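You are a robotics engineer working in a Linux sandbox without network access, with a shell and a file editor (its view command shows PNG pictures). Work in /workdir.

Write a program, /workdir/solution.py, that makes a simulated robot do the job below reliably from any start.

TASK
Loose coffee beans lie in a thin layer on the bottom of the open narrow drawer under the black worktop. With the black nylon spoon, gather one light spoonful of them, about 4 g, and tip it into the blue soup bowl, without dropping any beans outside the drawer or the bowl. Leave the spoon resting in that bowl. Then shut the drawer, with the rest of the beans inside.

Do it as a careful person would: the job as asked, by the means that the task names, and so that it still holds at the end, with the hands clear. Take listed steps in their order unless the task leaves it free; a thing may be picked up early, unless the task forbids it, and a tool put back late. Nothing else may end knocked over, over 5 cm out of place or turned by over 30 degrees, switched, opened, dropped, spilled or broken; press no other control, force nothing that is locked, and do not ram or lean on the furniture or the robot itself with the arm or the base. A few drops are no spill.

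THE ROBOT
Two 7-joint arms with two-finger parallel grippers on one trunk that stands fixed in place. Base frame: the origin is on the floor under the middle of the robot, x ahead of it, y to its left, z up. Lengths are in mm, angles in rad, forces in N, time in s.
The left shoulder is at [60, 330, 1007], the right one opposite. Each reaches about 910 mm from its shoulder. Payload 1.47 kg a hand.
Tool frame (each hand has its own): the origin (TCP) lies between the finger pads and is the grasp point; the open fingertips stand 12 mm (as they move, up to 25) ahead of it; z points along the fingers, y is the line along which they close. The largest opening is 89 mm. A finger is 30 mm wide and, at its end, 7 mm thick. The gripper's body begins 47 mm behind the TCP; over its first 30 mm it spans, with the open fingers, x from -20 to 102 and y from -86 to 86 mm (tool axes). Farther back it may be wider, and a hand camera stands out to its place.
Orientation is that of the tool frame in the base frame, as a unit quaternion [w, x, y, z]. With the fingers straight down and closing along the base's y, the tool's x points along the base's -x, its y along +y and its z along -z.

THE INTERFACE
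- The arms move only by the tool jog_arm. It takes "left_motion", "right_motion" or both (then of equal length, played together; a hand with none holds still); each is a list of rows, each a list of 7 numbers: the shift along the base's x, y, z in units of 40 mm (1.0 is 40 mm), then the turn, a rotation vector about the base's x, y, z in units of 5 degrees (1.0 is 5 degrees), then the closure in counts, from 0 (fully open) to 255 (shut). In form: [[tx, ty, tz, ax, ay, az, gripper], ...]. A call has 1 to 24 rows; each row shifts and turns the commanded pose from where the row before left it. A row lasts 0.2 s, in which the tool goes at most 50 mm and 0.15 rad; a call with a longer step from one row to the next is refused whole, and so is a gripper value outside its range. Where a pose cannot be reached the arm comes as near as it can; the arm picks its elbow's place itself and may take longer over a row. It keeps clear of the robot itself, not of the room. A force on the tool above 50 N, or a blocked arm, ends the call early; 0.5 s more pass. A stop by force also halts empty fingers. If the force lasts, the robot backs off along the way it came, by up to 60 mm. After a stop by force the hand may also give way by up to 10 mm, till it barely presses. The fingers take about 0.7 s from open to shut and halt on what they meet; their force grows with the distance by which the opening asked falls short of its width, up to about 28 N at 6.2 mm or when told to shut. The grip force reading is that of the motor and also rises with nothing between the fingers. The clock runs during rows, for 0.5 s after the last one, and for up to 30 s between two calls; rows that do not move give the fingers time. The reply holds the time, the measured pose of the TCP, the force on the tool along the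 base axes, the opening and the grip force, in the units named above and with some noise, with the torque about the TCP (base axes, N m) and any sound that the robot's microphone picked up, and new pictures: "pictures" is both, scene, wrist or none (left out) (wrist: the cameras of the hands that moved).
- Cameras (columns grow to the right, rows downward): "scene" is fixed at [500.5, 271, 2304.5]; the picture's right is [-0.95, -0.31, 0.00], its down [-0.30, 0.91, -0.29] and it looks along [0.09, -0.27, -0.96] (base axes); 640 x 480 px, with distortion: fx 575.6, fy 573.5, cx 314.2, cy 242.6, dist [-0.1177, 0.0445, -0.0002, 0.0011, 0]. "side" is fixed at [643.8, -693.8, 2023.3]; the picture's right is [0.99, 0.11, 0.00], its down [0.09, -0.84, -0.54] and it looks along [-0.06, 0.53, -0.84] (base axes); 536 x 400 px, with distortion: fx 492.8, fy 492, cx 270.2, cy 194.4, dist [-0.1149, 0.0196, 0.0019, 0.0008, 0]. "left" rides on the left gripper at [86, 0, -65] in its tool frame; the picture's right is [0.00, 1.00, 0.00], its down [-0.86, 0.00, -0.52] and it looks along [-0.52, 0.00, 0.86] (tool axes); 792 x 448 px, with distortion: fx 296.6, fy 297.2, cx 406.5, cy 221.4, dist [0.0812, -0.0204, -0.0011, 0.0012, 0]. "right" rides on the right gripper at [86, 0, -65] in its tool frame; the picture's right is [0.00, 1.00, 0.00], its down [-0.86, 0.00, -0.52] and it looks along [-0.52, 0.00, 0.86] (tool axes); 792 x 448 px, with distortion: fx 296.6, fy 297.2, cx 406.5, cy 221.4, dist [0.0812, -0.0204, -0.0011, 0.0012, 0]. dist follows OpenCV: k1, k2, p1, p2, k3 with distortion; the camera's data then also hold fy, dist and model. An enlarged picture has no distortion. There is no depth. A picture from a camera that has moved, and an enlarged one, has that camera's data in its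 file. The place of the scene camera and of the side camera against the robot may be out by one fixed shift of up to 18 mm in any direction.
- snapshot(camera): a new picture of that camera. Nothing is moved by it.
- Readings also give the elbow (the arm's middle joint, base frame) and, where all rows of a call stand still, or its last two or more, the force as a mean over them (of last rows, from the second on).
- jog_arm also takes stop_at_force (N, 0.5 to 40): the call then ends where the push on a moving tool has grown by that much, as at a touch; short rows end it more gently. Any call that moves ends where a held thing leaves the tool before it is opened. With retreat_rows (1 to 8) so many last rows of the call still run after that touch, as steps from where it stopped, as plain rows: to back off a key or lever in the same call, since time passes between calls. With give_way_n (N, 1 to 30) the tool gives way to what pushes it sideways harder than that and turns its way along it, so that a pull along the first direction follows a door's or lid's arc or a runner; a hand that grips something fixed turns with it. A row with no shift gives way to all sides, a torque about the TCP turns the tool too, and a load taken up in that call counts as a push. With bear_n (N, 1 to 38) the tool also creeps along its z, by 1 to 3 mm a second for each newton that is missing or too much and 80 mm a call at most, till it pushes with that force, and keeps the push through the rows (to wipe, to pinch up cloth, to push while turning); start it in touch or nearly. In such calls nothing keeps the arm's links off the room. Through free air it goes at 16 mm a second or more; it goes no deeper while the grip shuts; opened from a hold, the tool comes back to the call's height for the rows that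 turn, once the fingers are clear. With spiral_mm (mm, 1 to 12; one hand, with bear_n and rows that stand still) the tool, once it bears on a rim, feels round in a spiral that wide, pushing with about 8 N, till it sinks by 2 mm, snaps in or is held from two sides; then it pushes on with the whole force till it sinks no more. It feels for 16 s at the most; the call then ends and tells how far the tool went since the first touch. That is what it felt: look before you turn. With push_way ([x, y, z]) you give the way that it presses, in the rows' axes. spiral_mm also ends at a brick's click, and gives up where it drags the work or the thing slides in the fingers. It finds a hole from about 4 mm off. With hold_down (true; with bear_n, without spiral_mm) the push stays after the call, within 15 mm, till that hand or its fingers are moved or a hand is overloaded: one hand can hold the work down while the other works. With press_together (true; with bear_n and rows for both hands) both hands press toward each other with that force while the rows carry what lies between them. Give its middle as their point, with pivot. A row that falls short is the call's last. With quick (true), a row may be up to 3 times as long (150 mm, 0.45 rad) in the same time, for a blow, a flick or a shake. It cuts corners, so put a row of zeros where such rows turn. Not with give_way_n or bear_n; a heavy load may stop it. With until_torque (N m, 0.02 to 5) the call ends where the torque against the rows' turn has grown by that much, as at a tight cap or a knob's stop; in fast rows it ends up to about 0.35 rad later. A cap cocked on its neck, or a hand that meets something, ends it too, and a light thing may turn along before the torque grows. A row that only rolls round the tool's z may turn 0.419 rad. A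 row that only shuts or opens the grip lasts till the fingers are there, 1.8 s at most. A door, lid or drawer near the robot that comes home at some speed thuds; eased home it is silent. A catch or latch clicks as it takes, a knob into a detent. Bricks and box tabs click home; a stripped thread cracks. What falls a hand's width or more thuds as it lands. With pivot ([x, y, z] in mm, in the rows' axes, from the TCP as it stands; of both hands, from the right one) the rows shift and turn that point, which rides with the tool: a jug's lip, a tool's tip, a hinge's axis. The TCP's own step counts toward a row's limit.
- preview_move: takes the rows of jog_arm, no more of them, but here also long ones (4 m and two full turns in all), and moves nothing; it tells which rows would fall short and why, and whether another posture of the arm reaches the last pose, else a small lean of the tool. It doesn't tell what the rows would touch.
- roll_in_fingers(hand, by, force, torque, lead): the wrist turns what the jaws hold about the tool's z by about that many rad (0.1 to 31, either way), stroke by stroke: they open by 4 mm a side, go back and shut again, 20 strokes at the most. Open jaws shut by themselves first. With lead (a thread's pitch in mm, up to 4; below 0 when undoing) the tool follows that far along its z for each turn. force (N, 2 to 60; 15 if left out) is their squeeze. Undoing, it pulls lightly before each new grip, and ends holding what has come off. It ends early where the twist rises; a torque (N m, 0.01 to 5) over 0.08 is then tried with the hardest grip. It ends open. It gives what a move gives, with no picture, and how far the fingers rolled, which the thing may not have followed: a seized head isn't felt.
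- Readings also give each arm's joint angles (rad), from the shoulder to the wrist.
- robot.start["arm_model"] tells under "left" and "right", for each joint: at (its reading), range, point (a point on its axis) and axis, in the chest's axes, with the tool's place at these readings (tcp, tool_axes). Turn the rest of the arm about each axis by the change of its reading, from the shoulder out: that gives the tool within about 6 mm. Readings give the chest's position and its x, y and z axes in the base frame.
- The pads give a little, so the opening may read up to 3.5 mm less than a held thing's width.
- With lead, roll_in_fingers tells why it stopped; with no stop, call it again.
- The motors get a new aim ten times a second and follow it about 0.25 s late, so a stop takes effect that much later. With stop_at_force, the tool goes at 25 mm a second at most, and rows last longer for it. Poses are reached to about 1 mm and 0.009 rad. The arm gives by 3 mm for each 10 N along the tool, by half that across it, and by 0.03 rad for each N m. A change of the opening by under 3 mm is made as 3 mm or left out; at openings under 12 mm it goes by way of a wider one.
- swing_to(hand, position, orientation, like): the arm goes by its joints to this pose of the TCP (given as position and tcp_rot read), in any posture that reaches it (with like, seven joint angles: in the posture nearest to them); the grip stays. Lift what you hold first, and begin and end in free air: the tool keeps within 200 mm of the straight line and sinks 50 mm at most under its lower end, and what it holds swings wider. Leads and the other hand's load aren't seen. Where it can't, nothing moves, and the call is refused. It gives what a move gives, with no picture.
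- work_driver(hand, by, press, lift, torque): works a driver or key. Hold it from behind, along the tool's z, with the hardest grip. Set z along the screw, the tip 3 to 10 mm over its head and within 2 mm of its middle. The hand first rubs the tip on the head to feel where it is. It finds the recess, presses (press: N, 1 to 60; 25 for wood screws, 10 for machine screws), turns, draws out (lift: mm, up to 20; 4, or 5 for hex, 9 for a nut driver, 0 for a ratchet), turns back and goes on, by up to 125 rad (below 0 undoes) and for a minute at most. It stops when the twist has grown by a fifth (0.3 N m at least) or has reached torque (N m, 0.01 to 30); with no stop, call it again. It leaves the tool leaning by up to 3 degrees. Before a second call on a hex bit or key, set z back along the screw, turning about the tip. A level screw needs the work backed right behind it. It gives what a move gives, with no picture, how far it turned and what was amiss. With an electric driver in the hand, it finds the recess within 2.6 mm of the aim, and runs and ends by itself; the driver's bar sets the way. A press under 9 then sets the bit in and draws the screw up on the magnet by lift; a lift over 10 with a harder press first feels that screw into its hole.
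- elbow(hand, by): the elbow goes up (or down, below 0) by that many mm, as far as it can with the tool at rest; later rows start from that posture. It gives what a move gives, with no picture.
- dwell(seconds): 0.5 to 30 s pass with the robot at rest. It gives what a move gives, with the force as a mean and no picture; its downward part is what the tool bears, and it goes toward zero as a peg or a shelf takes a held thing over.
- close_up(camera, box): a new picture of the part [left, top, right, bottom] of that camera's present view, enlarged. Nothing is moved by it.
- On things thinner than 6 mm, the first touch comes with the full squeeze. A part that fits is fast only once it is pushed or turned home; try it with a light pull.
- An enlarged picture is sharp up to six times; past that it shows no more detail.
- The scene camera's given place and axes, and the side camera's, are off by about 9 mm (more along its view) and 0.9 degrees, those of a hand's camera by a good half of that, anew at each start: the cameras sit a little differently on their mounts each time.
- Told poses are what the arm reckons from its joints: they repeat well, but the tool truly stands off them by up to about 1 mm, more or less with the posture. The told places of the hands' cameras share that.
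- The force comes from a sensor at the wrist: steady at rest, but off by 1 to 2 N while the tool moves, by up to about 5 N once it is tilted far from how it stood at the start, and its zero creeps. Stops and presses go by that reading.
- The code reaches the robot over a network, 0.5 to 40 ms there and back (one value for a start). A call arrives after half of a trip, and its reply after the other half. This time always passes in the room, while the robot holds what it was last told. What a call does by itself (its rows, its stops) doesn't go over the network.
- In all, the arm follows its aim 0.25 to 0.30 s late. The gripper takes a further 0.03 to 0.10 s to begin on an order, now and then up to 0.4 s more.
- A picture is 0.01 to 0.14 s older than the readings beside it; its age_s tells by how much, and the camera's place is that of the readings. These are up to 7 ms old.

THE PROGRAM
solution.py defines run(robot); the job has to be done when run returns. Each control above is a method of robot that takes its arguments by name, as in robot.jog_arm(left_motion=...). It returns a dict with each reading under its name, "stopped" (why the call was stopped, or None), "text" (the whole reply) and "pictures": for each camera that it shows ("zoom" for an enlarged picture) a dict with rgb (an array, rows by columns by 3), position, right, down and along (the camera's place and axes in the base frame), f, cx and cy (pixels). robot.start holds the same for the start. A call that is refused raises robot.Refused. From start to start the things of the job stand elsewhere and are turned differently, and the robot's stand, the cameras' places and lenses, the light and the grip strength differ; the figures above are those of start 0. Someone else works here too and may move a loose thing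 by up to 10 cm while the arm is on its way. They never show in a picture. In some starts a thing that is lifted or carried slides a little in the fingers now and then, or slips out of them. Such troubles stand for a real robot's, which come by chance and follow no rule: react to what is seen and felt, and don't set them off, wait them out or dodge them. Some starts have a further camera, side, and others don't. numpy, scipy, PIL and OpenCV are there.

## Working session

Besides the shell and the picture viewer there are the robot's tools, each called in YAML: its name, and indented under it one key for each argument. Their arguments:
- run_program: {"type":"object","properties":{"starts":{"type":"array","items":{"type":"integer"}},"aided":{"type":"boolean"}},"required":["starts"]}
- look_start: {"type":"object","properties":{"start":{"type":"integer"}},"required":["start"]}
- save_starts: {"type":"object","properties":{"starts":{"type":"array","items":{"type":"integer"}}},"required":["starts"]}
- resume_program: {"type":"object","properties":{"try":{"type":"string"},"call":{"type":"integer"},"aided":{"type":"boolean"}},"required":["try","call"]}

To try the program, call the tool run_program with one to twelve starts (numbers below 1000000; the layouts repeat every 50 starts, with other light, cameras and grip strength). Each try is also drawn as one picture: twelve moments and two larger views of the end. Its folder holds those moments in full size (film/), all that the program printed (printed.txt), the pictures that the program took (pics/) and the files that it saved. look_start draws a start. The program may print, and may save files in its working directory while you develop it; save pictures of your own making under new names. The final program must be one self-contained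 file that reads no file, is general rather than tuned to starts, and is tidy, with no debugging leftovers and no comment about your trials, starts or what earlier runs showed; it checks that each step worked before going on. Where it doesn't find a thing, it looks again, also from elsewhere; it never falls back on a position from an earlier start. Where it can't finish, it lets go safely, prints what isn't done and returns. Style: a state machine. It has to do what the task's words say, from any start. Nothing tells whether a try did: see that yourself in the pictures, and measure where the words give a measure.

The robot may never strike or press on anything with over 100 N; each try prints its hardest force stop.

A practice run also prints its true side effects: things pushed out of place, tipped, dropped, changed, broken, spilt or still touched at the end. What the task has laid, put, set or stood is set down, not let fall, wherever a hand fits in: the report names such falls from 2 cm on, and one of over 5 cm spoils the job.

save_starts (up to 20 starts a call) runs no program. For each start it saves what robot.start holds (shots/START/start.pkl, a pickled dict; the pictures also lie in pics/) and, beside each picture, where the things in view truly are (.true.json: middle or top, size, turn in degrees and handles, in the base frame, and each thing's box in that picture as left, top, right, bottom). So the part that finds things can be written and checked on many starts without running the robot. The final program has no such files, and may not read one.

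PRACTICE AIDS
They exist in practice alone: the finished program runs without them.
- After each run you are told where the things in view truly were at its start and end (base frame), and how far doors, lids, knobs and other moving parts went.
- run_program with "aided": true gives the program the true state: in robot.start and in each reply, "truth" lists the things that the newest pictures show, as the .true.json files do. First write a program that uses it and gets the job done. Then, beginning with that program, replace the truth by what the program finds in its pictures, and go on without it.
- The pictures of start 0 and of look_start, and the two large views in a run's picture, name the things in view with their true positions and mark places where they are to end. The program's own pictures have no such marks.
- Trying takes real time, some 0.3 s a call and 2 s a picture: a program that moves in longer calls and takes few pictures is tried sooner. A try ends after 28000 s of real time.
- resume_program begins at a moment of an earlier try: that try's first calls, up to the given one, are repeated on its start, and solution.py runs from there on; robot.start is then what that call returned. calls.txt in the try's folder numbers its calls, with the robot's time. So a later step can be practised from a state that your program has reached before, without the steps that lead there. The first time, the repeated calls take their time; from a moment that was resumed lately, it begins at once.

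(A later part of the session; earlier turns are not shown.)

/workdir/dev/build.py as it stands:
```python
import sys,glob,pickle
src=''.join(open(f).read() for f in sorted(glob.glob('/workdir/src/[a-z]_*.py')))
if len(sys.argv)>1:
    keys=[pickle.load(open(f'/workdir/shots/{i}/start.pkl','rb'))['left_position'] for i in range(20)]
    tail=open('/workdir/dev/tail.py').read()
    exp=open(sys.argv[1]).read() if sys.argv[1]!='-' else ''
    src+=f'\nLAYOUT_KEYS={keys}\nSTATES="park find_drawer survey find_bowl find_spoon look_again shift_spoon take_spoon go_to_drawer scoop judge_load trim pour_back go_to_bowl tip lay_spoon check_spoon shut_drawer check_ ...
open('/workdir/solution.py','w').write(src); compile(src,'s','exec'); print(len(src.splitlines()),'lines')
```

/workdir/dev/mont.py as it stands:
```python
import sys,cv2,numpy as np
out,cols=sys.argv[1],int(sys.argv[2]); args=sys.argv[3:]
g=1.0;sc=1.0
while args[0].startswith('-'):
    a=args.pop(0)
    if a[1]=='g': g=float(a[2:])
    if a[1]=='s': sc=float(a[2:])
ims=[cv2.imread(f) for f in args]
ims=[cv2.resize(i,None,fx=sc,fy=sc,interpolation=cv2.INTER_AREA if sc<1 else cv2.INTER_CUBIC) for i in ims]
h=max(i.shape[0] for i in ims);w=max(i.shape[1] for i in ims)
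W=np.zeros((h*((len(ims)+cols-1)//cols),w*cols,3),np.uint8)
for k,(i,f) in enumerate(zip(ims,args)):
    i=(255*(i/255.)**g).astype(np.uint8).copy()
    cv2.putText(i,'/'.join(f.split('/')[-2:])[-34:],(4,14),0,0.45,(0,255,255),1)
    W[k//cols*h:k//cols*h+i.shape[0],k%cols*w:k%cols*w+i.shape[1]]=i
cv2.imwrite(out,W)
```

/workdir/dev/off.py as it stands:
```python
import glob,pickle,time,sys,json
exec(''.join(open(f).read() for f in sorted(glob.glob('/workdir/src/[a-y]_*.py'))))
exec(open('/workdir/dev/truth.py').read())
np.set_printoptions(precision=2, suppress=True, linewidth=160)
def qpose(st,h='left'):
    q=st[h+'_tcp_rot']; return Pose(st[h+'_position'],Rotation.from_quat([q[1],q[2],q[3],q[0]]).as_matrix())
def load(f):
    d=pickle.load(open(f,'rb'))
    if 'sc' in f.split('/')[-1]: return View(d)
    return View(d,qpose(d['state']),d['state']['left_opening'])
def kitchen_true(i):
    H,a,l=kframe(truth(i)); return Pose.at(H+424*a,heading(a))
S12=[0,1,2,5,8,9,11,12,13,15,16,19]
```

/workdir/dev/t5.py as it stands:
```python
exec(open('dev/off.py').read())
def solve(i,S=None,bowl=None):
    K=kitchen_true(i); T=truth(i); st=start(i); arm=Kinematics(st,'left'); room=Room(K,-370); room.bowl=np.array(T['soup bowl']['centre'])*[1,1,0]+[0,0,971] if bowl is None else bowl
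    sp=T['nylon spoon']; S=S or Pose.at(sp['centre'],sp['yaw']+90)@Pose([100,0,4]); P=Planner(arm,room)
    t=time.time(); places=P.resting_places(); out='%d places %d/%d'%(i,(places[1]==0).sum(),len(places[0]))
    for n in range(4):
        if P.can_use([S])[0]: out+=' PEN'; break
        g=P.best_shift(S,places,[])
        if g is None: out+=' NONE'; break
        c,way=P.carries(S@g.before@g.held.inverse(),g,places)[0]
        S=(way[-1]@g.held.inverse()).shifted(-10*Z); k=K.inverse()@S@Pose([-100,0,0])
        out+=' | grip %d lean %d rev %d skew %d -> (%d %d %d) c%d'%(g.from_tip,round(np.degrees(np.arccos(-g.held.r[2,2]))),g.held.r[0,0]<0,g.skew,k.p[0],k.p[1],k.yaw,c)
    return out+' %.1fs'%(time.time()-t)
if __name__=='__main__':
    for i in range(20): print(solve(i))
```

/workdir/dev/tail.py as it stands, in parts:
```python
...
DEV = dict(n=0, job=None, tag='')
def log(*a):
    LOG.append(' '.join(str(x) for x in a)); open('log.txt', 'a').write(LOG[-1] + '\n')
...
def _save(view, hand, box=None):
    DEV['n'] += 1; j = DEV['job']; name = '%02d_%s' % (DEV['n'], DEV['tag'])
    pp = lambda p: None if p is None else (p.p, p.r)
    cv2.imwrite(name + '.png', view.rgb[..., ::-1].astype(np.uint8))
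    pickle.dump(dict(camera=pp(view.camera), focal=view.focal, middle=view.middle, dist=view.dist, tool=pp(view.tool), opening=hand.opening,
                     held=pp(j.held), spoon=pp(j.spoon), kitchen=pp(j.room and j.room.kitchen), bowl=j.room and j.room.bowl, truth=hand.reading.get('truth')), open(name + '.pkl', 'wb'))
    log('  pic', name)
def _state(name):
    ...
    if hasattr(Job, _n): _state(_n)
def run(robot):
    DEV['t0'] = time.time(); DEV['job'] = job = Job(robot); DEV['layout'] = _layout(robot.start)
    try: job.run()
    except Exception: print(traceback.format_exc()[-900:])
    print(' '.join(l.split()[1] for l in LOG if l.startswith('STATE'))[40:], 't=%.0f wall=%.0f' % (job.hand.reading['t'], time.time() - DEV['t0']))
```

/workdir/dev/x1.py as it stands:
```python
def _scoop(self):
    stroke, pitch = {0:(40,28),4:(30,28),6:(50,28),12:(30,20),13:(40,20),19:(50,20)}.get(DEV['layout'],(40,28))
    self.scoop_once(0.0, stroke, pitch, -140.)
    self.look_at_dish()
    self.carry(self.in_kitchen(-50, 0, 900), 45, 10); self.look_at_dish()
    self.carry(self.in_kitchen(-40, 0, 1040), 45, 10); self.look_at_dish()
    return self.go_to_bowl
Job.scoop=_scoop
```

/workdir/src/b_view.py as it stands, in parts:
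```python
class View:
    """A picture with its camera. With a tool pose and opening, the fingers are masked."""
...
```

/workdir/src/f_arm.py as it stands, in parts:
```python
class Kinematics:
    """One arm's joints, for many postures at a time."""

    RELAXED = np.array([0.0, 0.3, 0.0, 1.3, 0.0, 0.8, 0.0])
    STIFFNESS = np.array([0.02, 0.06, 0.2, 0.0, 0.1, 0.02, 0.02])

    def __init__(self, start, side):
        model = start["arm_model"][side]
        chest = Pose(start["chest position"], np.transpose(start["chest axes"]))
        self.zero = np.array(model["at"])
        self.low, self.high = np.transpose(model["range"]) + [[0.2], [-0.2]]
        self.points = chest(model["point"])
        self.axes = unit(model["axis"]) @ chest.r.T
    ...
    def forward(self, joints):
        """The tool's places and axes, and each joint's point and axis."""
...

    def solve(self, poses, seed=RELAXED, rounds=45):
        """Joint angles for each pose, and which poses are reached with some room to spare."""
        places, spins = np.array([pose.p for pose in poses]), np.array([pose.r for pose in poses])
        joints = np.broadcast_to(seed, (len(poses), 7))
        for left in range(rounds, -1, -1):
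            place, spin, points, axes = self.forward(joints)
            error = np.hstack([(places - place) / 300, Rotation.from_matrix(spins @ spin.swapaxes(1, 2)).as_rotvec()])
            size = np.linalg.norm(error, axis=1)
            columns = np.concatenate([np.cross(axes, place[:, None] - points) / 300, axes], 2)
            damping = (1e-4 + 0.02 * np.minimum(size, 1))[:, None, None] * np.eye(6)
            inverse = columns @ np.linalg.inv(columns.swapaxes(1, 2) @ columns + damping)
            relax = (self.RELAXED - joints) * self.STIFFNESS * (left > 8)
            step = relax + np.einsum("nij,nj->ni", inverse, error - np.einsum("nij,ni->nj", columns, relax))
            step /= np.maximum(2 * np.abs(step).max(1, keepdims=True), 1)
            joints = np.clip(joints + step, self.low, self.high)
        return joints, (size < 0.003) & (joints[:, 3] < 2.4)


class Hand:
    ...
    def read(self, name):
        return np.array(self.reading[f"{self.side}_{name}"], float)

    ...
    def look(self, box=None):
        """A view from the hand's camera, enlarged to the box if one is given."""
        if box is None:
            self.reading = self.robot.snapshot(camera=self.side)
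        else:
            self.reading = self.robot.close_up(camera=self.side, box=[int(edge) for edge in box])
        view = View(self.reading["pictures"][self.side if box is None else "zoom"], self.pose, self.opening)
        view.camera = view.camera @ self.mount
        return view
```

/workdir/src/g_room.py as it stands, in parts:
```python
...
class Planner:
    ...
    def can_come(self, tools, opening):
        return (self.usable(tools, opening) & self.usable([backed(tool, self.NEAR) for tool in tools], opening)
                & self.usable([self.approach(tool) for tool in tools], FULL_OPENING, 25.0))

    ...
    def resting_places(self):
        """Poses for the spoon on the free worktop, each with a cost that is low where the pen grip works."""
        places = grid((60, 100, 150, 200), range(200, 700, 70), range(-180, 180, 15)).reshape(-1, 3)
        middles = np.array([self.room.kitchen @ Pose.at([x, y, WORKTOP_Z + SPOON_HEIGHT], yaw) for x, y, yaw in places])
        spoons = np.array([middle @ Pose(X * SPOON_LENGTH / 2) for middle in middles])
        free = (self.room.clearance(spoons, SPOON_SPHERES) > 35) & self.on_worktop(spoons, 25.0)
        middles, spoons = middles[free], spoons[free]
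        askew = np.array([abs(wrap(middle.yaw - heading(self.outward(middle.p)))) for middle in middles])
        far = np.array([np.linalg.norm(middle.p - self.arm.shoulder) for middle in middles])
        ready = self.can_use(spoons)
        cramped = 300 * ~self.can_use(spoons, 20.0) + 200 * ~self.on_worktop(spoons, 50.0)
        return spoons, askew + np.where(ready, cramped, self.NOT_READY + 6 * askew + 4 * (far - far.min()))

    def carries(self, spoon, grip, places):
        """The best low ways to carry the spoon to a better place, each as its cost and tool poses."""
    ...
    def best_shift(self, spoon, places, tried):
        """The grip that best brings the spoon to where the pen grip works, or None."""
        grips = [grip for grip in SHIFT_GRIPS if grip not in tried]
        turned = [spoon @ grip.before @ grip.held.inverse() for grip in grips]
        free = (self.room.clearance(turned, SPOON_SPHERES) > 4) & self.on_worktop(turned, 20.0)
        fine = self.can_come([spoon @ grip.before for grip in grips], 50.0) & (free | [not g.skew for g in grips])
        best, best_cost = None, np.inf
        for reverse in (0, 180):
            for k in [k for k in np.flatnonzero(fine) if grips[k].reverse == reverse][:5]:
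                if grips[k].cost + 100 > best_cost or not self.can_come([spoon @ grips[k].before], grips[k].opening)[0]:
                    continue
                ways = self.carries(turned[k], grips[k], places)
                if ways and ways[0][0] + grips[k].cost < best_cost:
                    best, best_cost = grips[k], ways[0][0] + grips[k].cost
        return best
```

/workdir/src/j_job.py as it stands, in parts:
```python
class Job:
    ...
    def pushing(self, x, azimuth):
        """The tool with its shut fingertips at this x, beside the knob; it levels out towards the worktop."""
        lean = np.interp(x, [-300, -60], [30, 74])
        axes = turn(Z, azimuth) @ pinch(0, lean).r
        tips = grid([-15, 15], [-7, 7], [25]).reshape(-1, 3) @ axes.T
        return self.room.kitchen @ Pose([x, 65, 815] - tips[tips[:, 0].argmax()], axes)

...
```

```bash
cd /workdir; python3 - <<'E'
s=open('src/f_arm.py').read()
s=s.replace("seed=RELAXED, rounds=45","seed=None, rounds=45")
s=s.replace('''        joints = np.broadcast_to(seed, (len(poses), 7))
''','''        if seed is None:
            wrists = places - 270 * spins[:, :, 2] - self.shoulder
            seed = np.tile(self.RELAXED, (len(poses), 1))
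            seed[:, 0] = np.arctan2(wrists[:, 1], wrists[:, 0]) * self.axes[0, 2]
        joints = np.broadcast_to(seed, (len(poses), 7))
''')
s=s.replace("return joints, (size < 0.003) & (joints[:, 3] < 2.4)","return joints, (size < 0.003) & (joints[:, 3] > self.STRETCHED_ELBOW)")
s=s.replace("    STIFFNESS =","    STRETCHED_ELBOW = 0.65\n    STIFFNESS =")
open('src/f_arm.py','w').write(s)
E
cat >> dev/t7.py <<'E'
for q4 in (0,.2,.4,.5,.65,.8,1):
    p,r,P,A=j.arm.forward(np.array([[0,0,0,q4,0,0,0.]])); print(q4,np.linalg.norm(P[0,5]-P[0,0]).round(1),end=' | ')
E
python3 dev/t7.py; python3 dev/t5.py
```

```text
0 [1 1 1 1 1 1 1 1 1 1 1 1 1 1 1] 102 [ 1.39  0.16  0.03  2.36 -0.93  0.61  1.93] [ 0.84  1.08 -0.01  1.72  0.65 -1.   -0.21]
1 [1 1 1 1 1 1 1 1 1 1 1 1 1 1 1] 141 [ 1.3   0.03  0.11  2.52 -1.    0.56  1.95] [ 0.78  1.03 -0.01  1.85  0.51 -1.06 -0.13]
2 [1 1 1 1 1 1 1 1 1 1 1 1 1 1 1] 100 [ 1.39  0.16  0.03  2.35 -0.94  0.6   1.91] [ 0.84  1.09 -0.01  1.68  0.65 -0.98 -0.22]
3 [1 1 1 1 1 1 1 1 1 1 1 1 1 1 1] 150 [ 1.29 -0.01  0.13  2.57 -1.    0.55  1.95] [ 0.77  1.01 -0.01  1.89  0.47 -1.07 -0.11]
4 [1 1 1 1 1 1 1 1 1 1 1 1 1 1 1] 163 [ 1.14  0.13  0.01  2.43 -1.13  0.34  1.69] [ 0.75  1.28 -0.03  1.25  0.36 -0.7  -0.19]
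5 [1 1 1 1 1 1 1 1 1 1 1 1 1 0 1] 195 [ 1.18 -0.05  0.14  2.58 -0.72  0.83  2.26] [ 0.35  0.88  0.01  2.47  0.71 -1.45  0.14]
6 [1 1 1 1 1 1 1 1 1 1 1 1 1 1 1] 170 [ 1.25 -0.07  0.17  2.63 -0.99  0.55  1.97] [ 0.72  0.98 -0.    1.98  0.44 -1.13 -0.08]
7 [1 1 1 1 1 1 1 1 1 1 1 1 1 1 1] 107 [ 1.45  0.09  0.08  2.45 -0.96  0.6   1.96] [ 0.91  1.04 -0.    1.82  0.58 -1.05 -0.16]
8 [1 1 1 1 1 1 1 1 1 1 0 1 1 1 1] 279 [ 0.72 -0.5   0.49  2.96 -0.69  0.16  1.37] [ 0.51  0.99  0.03  1.97  0.04 -1.11 -0.03]
9 [1 1 1 1 1 1 1 1 1 1 1 1 1 1 1] 115 [ 1.35  0.08  0.08  2.47 -1.05  0.49  1.86] [ 0.89  1.11 -0.01  1.64  0.47 -0.93 -0.18]
10 [1 1 1 1 1 1 1 1 1 1 1 1 1 1 1] 86 [ 1.46  0.15  0.04  2.38 -0.98  0.55  1.88] [ 0.95  1.11 -0.01  1.62  0.59 -0.94 -0.22]
11 [1 1 1 1 1 1 1 1 1 1 1 1 1 1 1] 153 [ 1.29 -0.02  0.14  2.58 -1.01  0.54  1.95] [ 0.78  1.01 -0.    1.9   0.46 -1.08 -0.1 ]
12 [1 1 1 1 1 1 1 1 1 1 1 1 1 1 1] 90 [ 1.5   0.13  0.06  2.39 -0.93  0.63  1.97] [ 0.94  1.04 -0.    1.81  0.65 -1.05 -0.18]
13 [1 1 1 1 1 1 1 1 1 1 1 1 1 0 1] 187 [ 1.21 -0.04  0.14  2.57 -0.74  0.82  2.23] [ 0.41  0.88  0.01  2.43  0.7  -1.42  0.1 ]
14 [1 1 1 1 1 1 1 1 1 1 1 1 1 1 1] 152 [ 1.31 -0.04  0.16  2.61 -1.04  0.51  1.92] [ 0.83  1.02  0.    1.86  0.41 -1.06 -0.11]
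15 [1 1 1 1 1 1 1 1 1 1 1 1 1 1 1] 11 [ 1.6   0.37 -0.07  2.06 -0.78  0.69  1.85] [ 1.03  1.2  -0.03  1.41  0.93 -0.91 -0.42]
16 [1 1 1 1 1 1 1 1 1 1 1 1 1 1 1] 103 [ 1.43  0.12  0.06  2.4  -0.92  0.64  1.98] [ 0.86  1.03 -0.01  1.85  0.65 -1.07 -0.16]
17 [1 1 1 1 1 1 1 1 1 1 1 1 1 1 1] 143 [ 1.31  0.    0.13  2.56 -1.03  0.53  1.93] [ 0.81  1.03 -0.    1.84  0.46 -1.04 -0.12]
18 [1 1 1 1 1 1 1 1 1 1 1 1 1 0 1] 191 [ 1.2  -0.05  0.14  2.58 -0.74  0.82  2.24] [ 0.38  0.88  0.01  2.45  0.7  -1.44  0.12]
19 [1 1 1 1 1 1 1 1 1 1 1 1 1 1 1] 91 [ 1.47  0.13  0.06  2.39 -0.94  0.61  1.94] [ 0.93  1.06 -0.    1.77  0.63 -1.02 -0.19]
(-150, 765, 20) panel 25 slab 210
(-140, 750, 20) panel 27 slab 199
(-110, 734, 20) panel 38 slab 169
(-64, 738, 14) panel 48 slab 141
(-60, 765, 8) panel 38 slab 154
(-60, 805, 0) panel 28 slab 175
(-120, 850, 10) panel 68 slab 225
slab 18.92985770113944 dw 18.352847677596273 [-52.93  86.11 909.99]
0 636.0 | 0.2 645.7 | 0.4 648.9 | 0.5 648.0 | 0.65 643.8 | 0.8 636.0 | 1 620.0 | 0 places 0/616 | grip 125 lean 55 rev 1 skew 12 -> (100 480 75) c308 PEN 3.4s
1 places 0/360 | grip 125 lean 15 rev 1 skew 0 -> (99 550 45) c159 PEN 2.2s
2 places 0/593 | grip 105 lean 25 rev 1 skew 0 -> (100 409 -90) c250 PEN 3.3s
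3 places 0/443 PEN 1.0s
4 places 0/428 | grip 125 lean 55 rev 1 skew 0 -> (100 409 -135) c3118 | grip 125 lean 55 rev 1 skew 0 -> (100 480 -135) c3155 | grip 125 lean 55 rev 1 skew 0 -> (100 409 -135) c3131 | grip 125 lean 55 rev 1 skew 0 -> (100 480 -135) c3155 7.6s
5 places 0/616 PEN 1.1s
6 places 0/616 PEN 1.4s
7 places 0/603 | grip 125 lean 35 rev 0 skew 24 -> (199 480 0) c63 PEN 2.2s
8 places 0/576 | grip 175 lean 0 rev 0 skew 0 -> (100 340 45) c116 PEN 4.7s
9 places 0/503 PEN 1.2s
10 places 0/616 PEN 1.5s
11 places 0/616 PEN 1.4s
12 places 0/503 | grip 125 lean 45 rev 1 skew -36 -> (100 410 -90) c242 PEN 3.5s
13 places 0/616 | grip 125 lean 0 rev 0 skew 0 -> (200 480 15) c127 PEN 3.1s
14 places 0/491 | grip 125 lean 45 rev 0 skew 24 -> (199 480 0) c64 PEN 2.0s
15 places 0/526 PEN 1.2s
16 places 0/502 | grip 105 lean 25 rev 1 skew 0 -> (150 480 75) c194 PEN 2.4s
17 places 0/608 | grip 105 lean 25 rev 1 skew 0 -> (60 339 -90) c242 PEN 3.6s
18 places 0/402 | grip 125 lean 0 rev 0 skew 0 -> (149 550 0) c114 PEN 1.6s
19 places 0/563 | grip 150 lean 35 rev 1 skew -12 -> (60 270 -90) c150 PEN 2.4s
```

```bash
cd /workdir; python3 - <<'E'
s=open('src/g_room.py').read()
a=s.index('        best, best_cost = None, np.inf')
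s=s[:a]+'''        best, best_cost, judged = None, np.inf, set()
        for grip, held_spoon in itertools.compress(zip(grips, turned), fine):
            kind = grip.from_tip, grip.lean, grip.reverse
            if grip.cost + 150 > best_cost:
                break
            if kind not in judged and self.can_come([spoon @ grip.before], grip.opening)[0]:
                judged.add(kind)
                ways = self.carries(held_spoon, grip, places)
                if ways and ways[0][0] + grip.cost < best_cost:
                    best, best_cost = grip, ways[0][0] + grip.cost
        return best


'''
open('src/g_room.py','w').write(s)
s=open('src/j_job.py').read(); s=s.replace("[30, 74]","[30, 72]"); open('src/j_job.py','w').write(s)
E
python3 dev/t5.py; python3 dev/build.py dev/x1.py
```

```text
0 places 0/616 | grip 125 lean 55 rev 1 skew 12 -> (100 480 75) c308 PEN 2.6s
1 places 0/360 | grip 125 lean 15 rev 1 skew 0 -> (99 550 45) c159 PEN 1.6s
2 places 0/593 | grip 105 lean 25 rev 1 skew 0 -> (100 409 -90) c250 PEN 4.0s
3 places 0/443 PEN 1.0s
4 places 0/428 | grip 125 lean 55 rev 1 skew 0 -> (100 409 -135) c3118 | grip 125 lean 55 rev 1 skew 0 -> (100 480 -135) c3155 | grip 125 lean 55 rev 1 skew 0 -> (100 409 -135) c3131 | grip 125 lean 55 rev 1 skew 0 -> (100 480 -135) c3155 8.3s
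5 places 0/616 PEN 1.0s
6 places 0/616 PEN 1.4s
7 places 0/603 | grip 125 lean 35 rev 0 skew 24 -> (199 480 0) c63 PEN 2.2s
8 places 0/576 | grip 175 lean 0 rev 0 skew 0 -> (100 340 45) c116 PEN 3.9s
9 places 0/503 PEN 1.2s
10 places 0/616 PEN 1.4s
11 places 0/616 PEN 1.4s
12 places 0/503 | grip 125 lean 45 rev 1 skew -36 -> (100 410 -90) c242 PEN 3.3s
13 places 0/616 | grip 125 lean 0 rev 0 skew 0 -> (200 480 15) c127 PEN 1.6s
14 places 0/491 | grip 125 lean 45 rev 0 skew 24 -> (199 480 0) c64 PEN 1.9s
15 places 0/526 PEN 1.2s
16 places 0/502 | grip 105 lean 25 rev 1 skew 0 -> (150 480 75) c194 PEN 1.9s
17 places 0/608 | grip 105 lean 25 rev 1 skew 0 -> (60 339 -90) c242 PEN 4.0s
18 places 0/402 | grip 125 lean 0 rev 0 skew 0 -> (149 550 0) c114 PEN 1.2s
19 places 0/563 | grip 150 lean 35 rev 1 skew -12 -> (60 270 -90) c150 PEN 1.8s
1221 lines
```

run_program:
  starts: [0,4,6,12,13,19]
  aided: true

```text
start 0: the program crashed; ended at 9 s after 7 calls; force stops 0; side effects: none; picture: runs/013_start0/film.png
truly, at the start (base frame, mm): nylon spoon middle [861.0, 111.0, 919.0], turned 18.0 degrees; narrow cabinet drawer middle [444.0, -163.0, 767.0], slid to 420.0 (shut 0.0, open 430.0); soup bowl middle [731.0, -197.0, 943.0], turned 64.0 degrees
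truly, at the end (base frame, mm): nylon spoon middle [861.0, 111.0, 919.0], turned 18.0 degrees; narrow cabinet drawer middle [444.0, -163.0, 767.0], slid to 420.0 (shut 0.0, open 430.0); soup bowl middle [731.0, -197.0, 943.0], turned 64.0 degrees; dishwasher start button middle [595.0, 65.0, 805.0], slid to -0.0 (shut 0.0, open 2.0); dishwasher dry button middle [591.0, 99.0, 805.0], slid to -0.0 (shut 0.0, open 2.0); dishwasher cycle button middle [588.0, 129.0, 812.0], slid to -0.0 (shut 0.0, open 2.0)
truly, parts that move: narrow cabinet drawer slides from 0 (shut) to 430 (open) mm: 420 at the start, 420 to 420 on the way, 420 at the end; dishwasher cycle button slides from 0 (shut) to 2 (open) mm: -0 at the start, -0 to -0 on the way, -0 at the end; dishwasher dry button slides from 0 (shut) to 2 (open) mm: -0 at the start, -0 to -0 on the way, -0 at the end; dishwasher start button slides from 0 (shut) to 2 (open) mm: -0 at the start, -0 to -0 on the way, -0 at the end
)
                       ~~~~~~~~~~~~^^^^^^^^^^^^^^^^^^^^^^^^^^^^^^^^^^^^^^^^^^^^^^^^^^^^^^^^^^^^^^^^^^^^^^^^
  File "solution.py", line 848, in look_at
    return self.hand.look()
           ~~~~~~~~~~~~~~^^
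  File "solution.py", line 1174, in g
    r = f(*a, **k); after(r, *a, **k); return r
  File "solution.py", line 595, in look
    view = View(self.reading["pictures"][self.side if box is None else "zoom"], self.pose, self.opening)
                                                                                ^^^^^^^^^
  File "solution.py", line 521, in pose
    return Pose(self.read("position"), Rotation.from_quat(np.roll(self.read("tcp_rot"), -1)).as_matrix())
                ~~~~~~~~~^^^^^^^^^^^^
  File "solution.py", line 517, in read
    return np.array(self.reading[f"{self.side}_{name}"], float)
                    ~~~~~~~~~~~~^^^^^^^^^^^^^^^^^^^^^^^
KeyError: 'left_position'

Traceback (most recent call last):
  File "solution.py", line 1221, in run
    print(' '.join(l.split()[1] for l in LOG if l.startswith('STATE'))[40:], 't=%.0f wall=%.0f' % (job.hand.reading['t'], time.time() - DEV['t0']))
                                                                                                   ~~~~~~~~~~~~~~~~^^^^^
KeyError: 't'

start 4: the program crashed; ended at 9 s after 7 calls; force stops 0; side effects: none; picture: runs/013_start4/film.png
truly, at the start (base frame, mm): nylon spoon middle [890.0, 166.0, 919.0], turned 113.0 degrees; narrow cabinet drawer middle [503.0, -200.0, 767.0], slid to 420.0 (shut 0.0, open 430.0); soup bowl middle [801.0, -47.0, 943.0], turned -1.0 degrees
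truly, at the end (base frame, mm): nylon spoon middle [890.0, 166.0, 919.0], turned 113.0 degrees; narrow cabinet drawer middle [503.0, -200.0, 767.0], slid to 420.0 (shut 0.0, open 430.0); soup bowl middle [801.0, -47.0, 943.0], turned -1.0 degrees; dishwasher start button middle [700.0, -11.0, 805.0], slid to -0.0 (shut 0.0, open 2.0); dishwasher dry button middle [704.0, 23.0, 805.0], slid to -0.0 (shut 0.0, open 2.0)
truly, parts that move: narrow cabinet drawer slides from 0 (shut) to 430 (open) mm: 420 at the start, 420 to 420 on the way, 420 at the end; dishwasher cycle button slides from 0 (shut) to 2 (open) mm: -0 at the start, -0 to -0 on the way, -0 at the end; dishwasher dry button slides from 0 (shut) to 2 (open) mm: -0 at the start, -0 to -0 on the way, -0 at the end; dishwasher start button slides from 0 (shut) to 2 (open) mm: -0 at the start, -0 to -0 on the way, -0 at the end
)
                       ~~~~~~~~~~~~^^^^^^^^^^^^^^^^^^^^^^^^^^^^^^^^^^^^^^^^^^^^^^^^^^^^^^^^^^^^^^^^^^^^^^^^
  File "solution.py", line 848, in look_at
    return self.hand.look()
           ~~~~~~~~~~~~~~^^
  File "solution.py", line 1174, in g
    r = f(*a, **k); after(r, *a, **k); return r
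  File "solution.py", line 595, in look
    view = View(self.reading["pictures"][self.side if box is None else "zoom"], self.pose, self.opening)
                                                                                ^^^^^^^^^
  File "solution.py", line 521, in pose
    return Pose(self.read("position"), Rotation.from_quat(np.roll(self.read("tcp_rot"), -1)).as_matrix())
                ~~~~~~~~~^^^^^^^^^^^^
  File "solution.py", line 517, in read
    return np.array(self.reading[f"{self.side}_{name}"], float)
                    ~~~~~~~~~~~~^^^^^^^^^^^^^^^^^^^^^^^
KeyError: 'left_position'

Traceback (most recent call last):
  File "solution.py", line 1221, in run
    print(' '.join(l.split()[1] for l in LOG if l.startswith('STATE'))[40:], 't=%.0f wall=%.0f' % (job.hand.reading['t'], time.time() - DEV['t0']))
                                                                                                   ~~~~~~~~~~~~~~~~^^^^^
KeyError: 't'

start 6: the program crashed; ended at 8 s after 7 calls; force stops 0; side effects: none; picture: runs/013_start6/film.png
truly, at the start (base frame, mm): nylon spoon middle [781.0, 243.0, 919.0], turned -42.0 degrees; narrow cabinet drawer middle [427.0, -95.0, 767.0], slid to 420.0 (shut 0.0, open 430.0); soup bowl middle [757.0, -125.0, 943.0], turned 139.0 degrees
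truly, at the end (base frame, mm): nylon spoon middle [781.0, 243.0, 919.0], turned -42.0 degrees; narrow cabinet drawer middle [427.0, -95.0, 767.0], slid to 420.0 (shut 0.0, open 430.0); soup bowl middle [757.0, -125.0, 943.0], turned 139.0 degrees; dishwasher start button middle [584.0, 129.0, 805.0], slid to -0.0 (shut 0.0, open 2.0); dishwasher dry button middle [581.0, 163.0, 805.0], slid to -0.0 (shut 0.0, open 2.0); dishwasher cycle button middle [579.0, 193.0, 812.0], slid to -0.0 (shut 0.0, open 2.0)
truly, parts that move: narrow cabinet drawer slides from 0 (shut) to 430 (open) mm: 420 at the start, 420 to 420 on the way, 420 at the end; dishwasher cycle button slides from 0 (shut) to 2 (open) mm: -0 at the start, -0 to -0 on the way, -0 at the end; dishwasher dry button slides from 0 (shut) to 2 (open) mm: -0 at the start, -0 to -0 on the way, -0 at the end; dishwasher start button slides from 0 (shut) to 2 (open) mm: -0 at the start, -0 to -0 on the way, -0 at the end
)
                       ~~~~~~~~~~~~^^^^^^^^^^^^^^^^^^^^^^^^^^^^^^^^^^^^^^^^^^^^^^^^^^^^^^^^^^^^^^^^^^^^^^^^
  File "solution.py", line 848, in look_at
    return self.hand.look()
           ~~~~~~~~~~~~~~^^
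  File "solution.py", line 1174, in g
    r = f(*a, **k); after(r, *a, **k); return r
  File "solution.py", line 595, in look
    view = View(self.reading["pictures"][self.side if box is None else "zoom"], self.pose, self.opening)
                                                                                ^^^^^^^^^
  File "solution.py", line 521, in pose
    return Pose(self.read("position"), Rotation.from_quat(np.roll(self.read("tcp_rot"), -1)).as_matrix())
                ~~~~~~~~~^^^^^^^^^^^^
  File "solution.py", line 517, in read
    return np.array(self.reading[f"{self.side}_{name}"], float)
                    ~~~~~~~~~~~~^^^^^^^^^^^^^^^^^^^^^^^
KeyError: 'left_position'

Traceback (most recent call last):
  File "solution.py", line 1221, in run
    print(' '.join(l.split()[1] for l in LOG if l.startswith('STATE'))[40:], 't=%.0f wall=%.0f' % (job.hand.reading['t'], time.time() - DEV['t0']))
                                                                                                   ~~~~~~~~~~~~~~~~^^^^^
KeyError: 't'

start 12: the program crashed; ended at 10 s after 7 calls; force stops 0; side effects: none; picture: runs/013_start12/film.png
truly, at the start (base frame, mm): nylon spoon middle [866.0, 254.0, 919.0], turned 165.0 degrees; narrow cabinet drawer middle [379.0, -186.0, 767.0], slid to 420.0 (shut 0.0, open 430.0); soup bowl middle [784.0, -56.0, 943.0], turned -88.0 degrees
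truly, at the end (base frame, mm): nylon spoon middle [866.0, 254.0, 919.0], turned 165.0 degrees; narrow cabinet drawer middle [379.0, -186.0, 767.0], slid to 420.0 (shut 0.0, open 430.0); soup bowl middle [784.0, -56.0, 943.0], turned -88.0 degrees; dishwasher start button middle [549.0, 27.0, 805.0], slid to -0.0 (shut 0.0, open 2.0); dishwasher dry button middle [549.0, 61.0, 805.0], slid to -0.0 (shut 0.0, open 2.0); dishwasher cycle button middle [548.0, 91.0, 812.0], slid to -0.0 (shut 0.0, open 2.0)
truly, parts that move: narrow cabinet drawer slides from 0 (shut) to 430 (open) mm: 420 at the start, 420 to 420 on the way, 420 at the end; dishwasher cycle button slides from 0 (shut) to 2 (open) mm: -0 at the start, -0 to -0 on the way, -0 at the end; dishwasher dry button slides from 0 (shut) to 2 (open) mm: -0 at the start, -0 to -0 on the way, -0 at the end; dishwasher start button slides from 0 (shut) to 2 (open) mm: -0 at the start, -0 to -0 on the way, -0 at the end
)
                       ~~~~~~~~~~~~^^^^^^^^^^^^^^^^^^^^^^^^^^^^^^^^^^^^^^^^^^^^^^^^^^^^^^^^^^^^^^^^^^^^^^^^
  File "solution.py", line 848, in look_at
    return self.hand.look()
           ~~~~~~~~~~~~~~^^
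  File "solution.py", line 1174, in g
    r = f(*a, **k); after(r, *a, **k); return r
  File "solution.py", line 595, in look
    view = View(self.reading["pictures"][self.side if box is None else "zoom"], self.pose, self.opening)
                                                                                ^^^^^^^^^
  File "solution.py", line 521, in pose
    return Pose(self.read("position"), Rotation.from_quat(np.roll(self.read("tcp_rot"), -1)).as_matrix())
                ~~~~~~~~~^^^^^^^^^^^^
  File "solution.py", line 517, in read
    return np.array(self.reading[f"{self.side}_{name}"], float)
                    ~~~~~~~~~~~~^^^^^^^^^^^^^^^^^^^^^^^
KeyError: 'left_position'

Traceback (most recent call last):
  File "solution.py", line 1221, in run
    print(' '.join(l.split()[1] for l in LOG if l.startswith('STATE'))[40:], 't=%.0f wall=%.0f' % (job.hand.reading['t'], time.time() - DEV['t0']))
                                                                                                   ~~~~~~~~~~~~~~~~^^^^^
KeyError: 't'

start 13: the program crashed; ended at 10 s after 7 calls; force stops 0; side effects: none; picture: runs/013_start13/film.png
truly, at the start (base frame, mm): nylon spoon middle [544.0, 788.0, 919.0], turned 39.0 degrees; narrow cabinet drawer middle [455.0, 108.0, 767.0], slid to 420.0 (shut 0.0, open 430.0); soup bowl middle [714.0, 221.0, 943.0], turned 140.0 degrees; dishwasher cycle button middle [415.0, 431.0, 812.0], slid to -0.0 (shut 0.0, open 2.0); dishwasher dry button middle [434.0, 408.0, 805.0], slid to -0.0 (shut 0.0, open 2.0); dishwasher start button middle [456.0, 382.0, 805.0], slid to -0.0 (shut 0.0, open 2.0)
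truly, at the end (base frame, mm): nylon spoon middle [544.0, 788.0, 919.0], turned 39.0 degrees; narrow cabinet drawer middle [455.0, 108.0, 767.0], slid to 420.0 (shut 0.0, open 430.0); soup bowl middle [714.0, 221.0, 943.0], turned 140.0 degrees; dishwasher start button middle [456.0, 382.0, 805.0], slid to -0.0 (shut 0.0, open 2.0); dishwasher dry button middle [434.0, 408.0, 805.0], slid to -0.0 (shut 0.0, open 2.0)
truly, parts that move: narrow cabinet drawer slides from 0 (shut) to 430 (open) mm: 420 at the start, 420 to 420 on the way, 420 at the end; dishwasher cycle button slides from 0 (shut) to 2 (open) mm: -0 at the start, -0 to -0 on the way, -0 at the end; dishwasher dry button slides from 0 (shut) to 2 (open) mm: -0 at the start, -0 to -0 on the way, -0 at the end; dishwasher start button slides from 0 (shut) to 2 (open) mm: -0 at the start, -0 to -0 on the way, -0 at the end
)
                       ~~~~~~~~~~~~^^^^^^^^^^^^^^^^^^^^^^^^^^^^^^^^^^^^^^^^^^^^^^^^^^^^^^^^^^^^^^^^^^^^^^^^
  File "solution.py", line 848, in look_at
    return self.hand.look()
           ~~~~~~~~~~~~~~^^
  File "solution.py", line 1174, in g
    r = f(*a, **k); after(r, *a, **k); return r
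  File "solution.py", line 595, in look
    view = View(self.reading["pictures"][self.side if box is None else "zoom"], self.pose, self.opening)
                                                                                ^^^^^^^^^
  File "solution.py", line 521, in pose
    return Pose(self.read("position"), Rotation.from_quat(np.roll(self.read("tcp_rot"), -1)).as_matrix())
                ~~~~~~~~~^^^^^^^^^^^^
  File "solution.py", line 517, in read
    return np.array(self.reading[f"{self.side}_{name}"], float)
                    ~~~~~~~~~~~~^^^^^^^^^^^^^^^^^^^^^^^
KeyError: 'left_position'

Traceback (most recent call last):
  File "solution.py", line 1221, in run
    print(' '.join(l.split()[1] for l in LOG if l.startswith('STATE'))[40:], 't=%.0f wall=%.0f' % (job.hand.reading['t'], time.time() - DEV['t0']))
                                                                                                   ~~~~~~~~~~~~~~~~^^^^^
KeyError: 't'

start 19: the program crashed; ended at 11 s after 8 calls; force stops 0; side effects: none; picture: runs/013_start19/film.png
truly, at the start (base frame, mm): nylon spoon middle [696.0, 6.0, 919.0], turned 151.0 degrees; narrow cabinet drawer middle [388.0, -190.0, 767.0], slid to 420.0 (shut 0.0, open 430.0); soup bowl middle [707.0, -136.0, 943.0], turned -43.0 degrees
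truly, at the end (base frame, mm): nylon spoon middle [696.0, 6.0, 919.0], turned 151.0 degrees; narrow cabinet drawer middle [388.0, -190.0, 767.0], slid to 420.0 (shut 0.0, open 430.0); soup bowl middle [707.0, -136.0, 943.0], turned -43.0 degrees; dishwasher start button middle [561.0, 22.0, 805.0], slid to -0.0 (shut 0.0, open 2.0); dishwasher dry button middle [560.0, 56.0, 805.0], slid to -0.0 (shut 0.0, open 2.0)
truly, parts that move: narrow cabinet drawer slides from 0 (shut) to 430 (open) mm: 420 at the start, 420 to 420 on the way, 420 at the end; dishwasher start button slides from 0 (shut) to 2 (open) mm: -0 at the start, -0 to -0 on the way, -0 at the end; dishwasher dry button slides from 0 (shut) to 2 (open) mm: -0 at the start, -0 to -0 on the way, -0 at the end; dishwasher cycle button slides from 0 (shut) to 2 (open) mm: -0 at the start, -0 to -0 on the way, -0 at the end
)
                       ~~~~~~~~~~~~^^^^^^^^^^^^^^^^^^^^^^^^^^^^^^^^^^^^^^^^^^^^^^^^^^^^^^^^^^^^^^^^^^^^^^^^
  File "solution.py", line 848, in look_at
    return self.hand.look()
           ~~~~~~~~~~~~~~^^
  File "solution.py", line 1174, in g
    r = f(*a, **k); after(r, *a, **k); return r
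  File "solution.py", line 595, in look
    view = View(self.reading["pictures"][self.side if box is None else "zoom"], self.pose, self.opening)
                                                                                ^^^^^^^^^
  File "solution.py", line 521, in pose
    return Pose(self.read("position"), Rotation.from_quat(np.roll(self.read("tcp_rot"), -1)).as_matrix())
                ~~~~~~~~~^^^^^^^^^^^^
  File "solution.py", line 517, in read
    return np.array(self.reading[f"{self.side}_{name}"], float)
                    ~~~~~~~~~~~~^^^^^^^^^^^^^^^^^^^^^^^
KeyError: 'left_position'

Traceback (most recent call last):
  File "solution.py", line 1221, in run
    print(' '.join(l.split()[1] for l in LOG if l.startswith('STATE'))[40:], 't=%.0f wall=%.0f' % (job.hand.reading['t'], time.time() - DEV['t0']))
                                                                                                   ~~~~~~~~~~~~~~~~^^^^^
KeyError: 't'
```

```bash
cd /workdir; python3 - <<'E'
s=open('src/f_arm.py').read()
s=s.replace('''            self.reading = self.robot.snapshot(camera=self.side)
        else:
            self.reading = self.robot.close_up(camera=self.side, box=[int(edge) for edge in box])
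        view = View(self.reading["pictures"][self.side if box is None else "zoom"], self.pose, self.opening)
''','''            picture = self.robot.snapshot(camera=self.side)["pictures"][self.side]
        else:
            picture = self.robot.close_up(camera=self.side, box=[int(edge) for edge in box])["pictures"]["zoom"]
        view = View(picture, self.pose, self.opening)
''')
open('src/f_arm.py','w').write(s)
s=open('src/g_room.py').read(); s=s.replace("(60, 100, 150, 200)","(50, 70, 100, 150, 200)"); open('src/g_room.py','w').write(s)
s=open('dev/tail.py').read()
s=s.replace("truth=hand.reading.get('truth')","truth=DEV.get('truth')")
s=s.replace("    log('  pic', name)","    sp = [t for t in DEV.get('truth') or [] if 'spoon' in t['name']]\n    log('  pic', name, *[(t['centre'], t['yaw'] + 90, t['tilt'], t['foot_top_z']) for t in sp])")
s=s.replace('''def run(robot):
''','''class Spy:
    def __init__(s, r): s.r = r
    def __getattr__(s, n):
        f = getattr(s.r, n)
        if n not in ('snapshot', 'close_up'): return f
        def g(**k):
            rep = f(**k); DEV['truth'] = rep.get('truth'); return rep
        return g
def run(robot):
    robot = Spy(robot)
''').replace("[-900:]","[-400:]")
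open('dev/tail.py','w').write(s)
E
python3 - <<'E'
__name__='x'
exec(open('/workdir/dev/t5.py').read()); print(solve(4))
E
python3 dev/build.py dev/x1.py; rm -rf runs/013*
```

```text
4 places 0/478 | grip 125 lean 55 rev 1 skew 0 -> (70 480 -119) c3011 | grip 125 lean 55 rev 1 skew 0 -> (50 620 -105) c2974 | grip 125 lean 45 rev 0 skew 60 -> (149 620 0) c94 PEN 5.5s
1231 lines
```

run_program:
  starts: [12]
  aided: true

```text
start 12: the program ran to its end; ended at 276 s after 149 calls; force stops 0; side effects: none; picture: runs/014_start12/film.png
truly, at the start (base frame, mm): nylon spoon middle [866.0, 254.0, 919.0], turned 165.0 degrees; narrow cabinet drawer middle [379.0, -186.0, 767.0], slid to 420.0 (shut 0.0, open 430.0); soup bowl middle [784.0, -56.0, 943.0], turned -88.0 degrees
truly, at the end (base frame, mm): nylon spoon middle [866.0, 254.0, 919.0], turned 165.0 degrees; narrow cabinet drawer middle [379.0, -186.0, 767.0], slid to 420.0 (shut 0.0, open 430.0); soup bowl middle [784.0, -56.0, 943.0], turned -88.0 degrees; sea salt canister middle [945.0, -93.0, 1023.0], turned -131.0 degrees; foil box lid middle [1084.0, 19.0, 990.0], turned to 58.0 degrees (shut 0.0, open 130.0); dishwasher cycle button middle [548.0, 91.0, 812.0], slid to -0.0 (shut 0.0, open 2.0); foil roll middle [1079.0, 12.0, 936.0], turned -36.0 degrees; foil box middle [1076.0, 8.0, 941.0], turned -36.0 degrees; dishwasher start button middle [549.0, 27.0, 805.0], slid to -0.0 (shut 0.0, open 2.0)
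truly, parts that move: narrow cabinet drawer slides from 0 (shut) to 430 (open) mm: 420 at the start, 420 to 420 on the way, 420 at the end; dishwasher cycle button slides from 0 (shut) to 2 (open) mm: -0 at the start, -0 to -0 on the way, -0 at the end; dishwasher dry button slides from 0 (shut) to 2 (open) mm: -0 at the start, -0 to -0 on the way, -0 at the end; dishwasher start button slides from 0 (shut) to 2 (open) mm: -0 at the start, -0 to -0 on the way, -0 at the end; front left burner knob turns from 0 (shut) to 200 (open) degrees: 0 at the start, 0 to 0 on the way, 0 at the end; foil box lid turns from 0 (shut) to 130 (open) degrees: 58 at the start, 58 to 58 on the way, 58 at the end
Not done: no success after many tries to find spoon
poon shift_spoon look_again find_spoon shift_spoon look_again find_spoon shift_spoon look_again find_spoon shift_spoon look_again find_spoon shift_spoon look_again find_spoon shift_spoon look_again find_spoon shift_spoon look_again find_spoon shift_spoon look_again find_spoon shift_spoon look_again find_spoon shift_spoon look_again find_spoon shift_spoon look_again find_spoon shift_spoon look_again find_spoon shift_spoon look_again find_spoon shift_spoon look_again give_up t=276 wall=857
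```

```bash
cd /workdir; head -50 runs/014_start12/log.txt | cut -c1-150; python3 dev/mont.py /tmp/m.png 2 runs/014_start12/0[1-6]*.png
```

```text
STATE park t=0 wall=0
STATE find_drawer t=0 wall=9
  pic 01_find_drawer ([866.0, 254.0, 919.0], 255.0, 0, [915.0, 923.0])
STATE survey t=10 wall=31
  pic 02_survey ([866.0, 254.0, 919.0], 255.0, 0, [915.0, 923.0])
  pic 03_survey ([866.0, 254.0, 919.0], 255.0, 0, [915.0, 923.0])
  pic 04_survey ([866.0, 254.0, 919.0], 255.0, 0, [915.0, 923.0])
  mount [2.  2.7 4.8] [-0.21, 0.1, 0.01]
STATE find_bowl t=24 wall=74
  bowl [783.1 -55.6 971. ]
STATE find_spoon t=24 wall=74
  fit 0.57 [839.6 158.  923. ] -104.0
  fit 0.83 [839.4 158.4 923. ] -104.6
STATE shift_spoon t=24 wall=86
  shift (150, 55, 180, -24)
  pic 05_shift_spoon ([866.0, 254.0, 919.0], 255.0, 0, [915.0, 923.0])
  fit 0.34 [839.3 156.9 923. ] -104.4
  bowl None
STATE look_again t=42 wall=139
  pic 06_look_again ([866.0, 254.0, 919.0], 255.0, 0, [915.0, 923.0])
  bowl None
STATE find_spoon t=47 wall=156
  fit 0.84 [839.6 158.  923. ] -104.6
STATE shift_spoon t=47 wall=160
  shift (125, 45, 180, -36)
  pic 07_shift_spoon ([866.0, 254.0, 919.0], 255.0, 0, [915.0, 923.0])
  fit 0.80 [839.4 157.3 923. ] -104.2
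  bowl None
  pic 08_shift_spoon ([866.0, 254.0, 919.0], 255.0, 0, [915.0, 923.0])
  fit 0.11 [838.4 156.  923. ] -105.2
  bowl None
STATE look_again t=63 wall=207
  pic 09_look_again ([866.0, 254.0, 919.0], 255.0, 0, [915.0, 923.0])
  bowl None
STATE find_spoon t=69 wall=224
  fit 0.86 [839.2 157.7 923. ] -104.8
STATE shift_spoon t=69 wall=229
  shift (150, 55, 180, -24)
  pic 10_shift_spoon ([866.0, 254.0, 919.0], 255.0, 0, [915.0, 923.0])
  fit 0.37 [840.1 157.1 923. ] -104.2
  bowl None
STATE look_again t=79 wall=259
  pic 11_look_again ([866.0, 254.0, 919.0], 255.0, 0, [915.0, 923.0])
  bowl None
STATE find_spoon t=85 wall=271
  fit 0.86 [839.2 157.7 923. ] -104.8
STATE shift_spoon t=85 wall=275
  shift (150, 55, 180, -24)
  pic 12_shift_spoon ([866.0, 254.0, 919.0], 255.0, 0, [915.0, 923.0])
  fit 0.36 [839.8 157.2 923. ] -104.4
```

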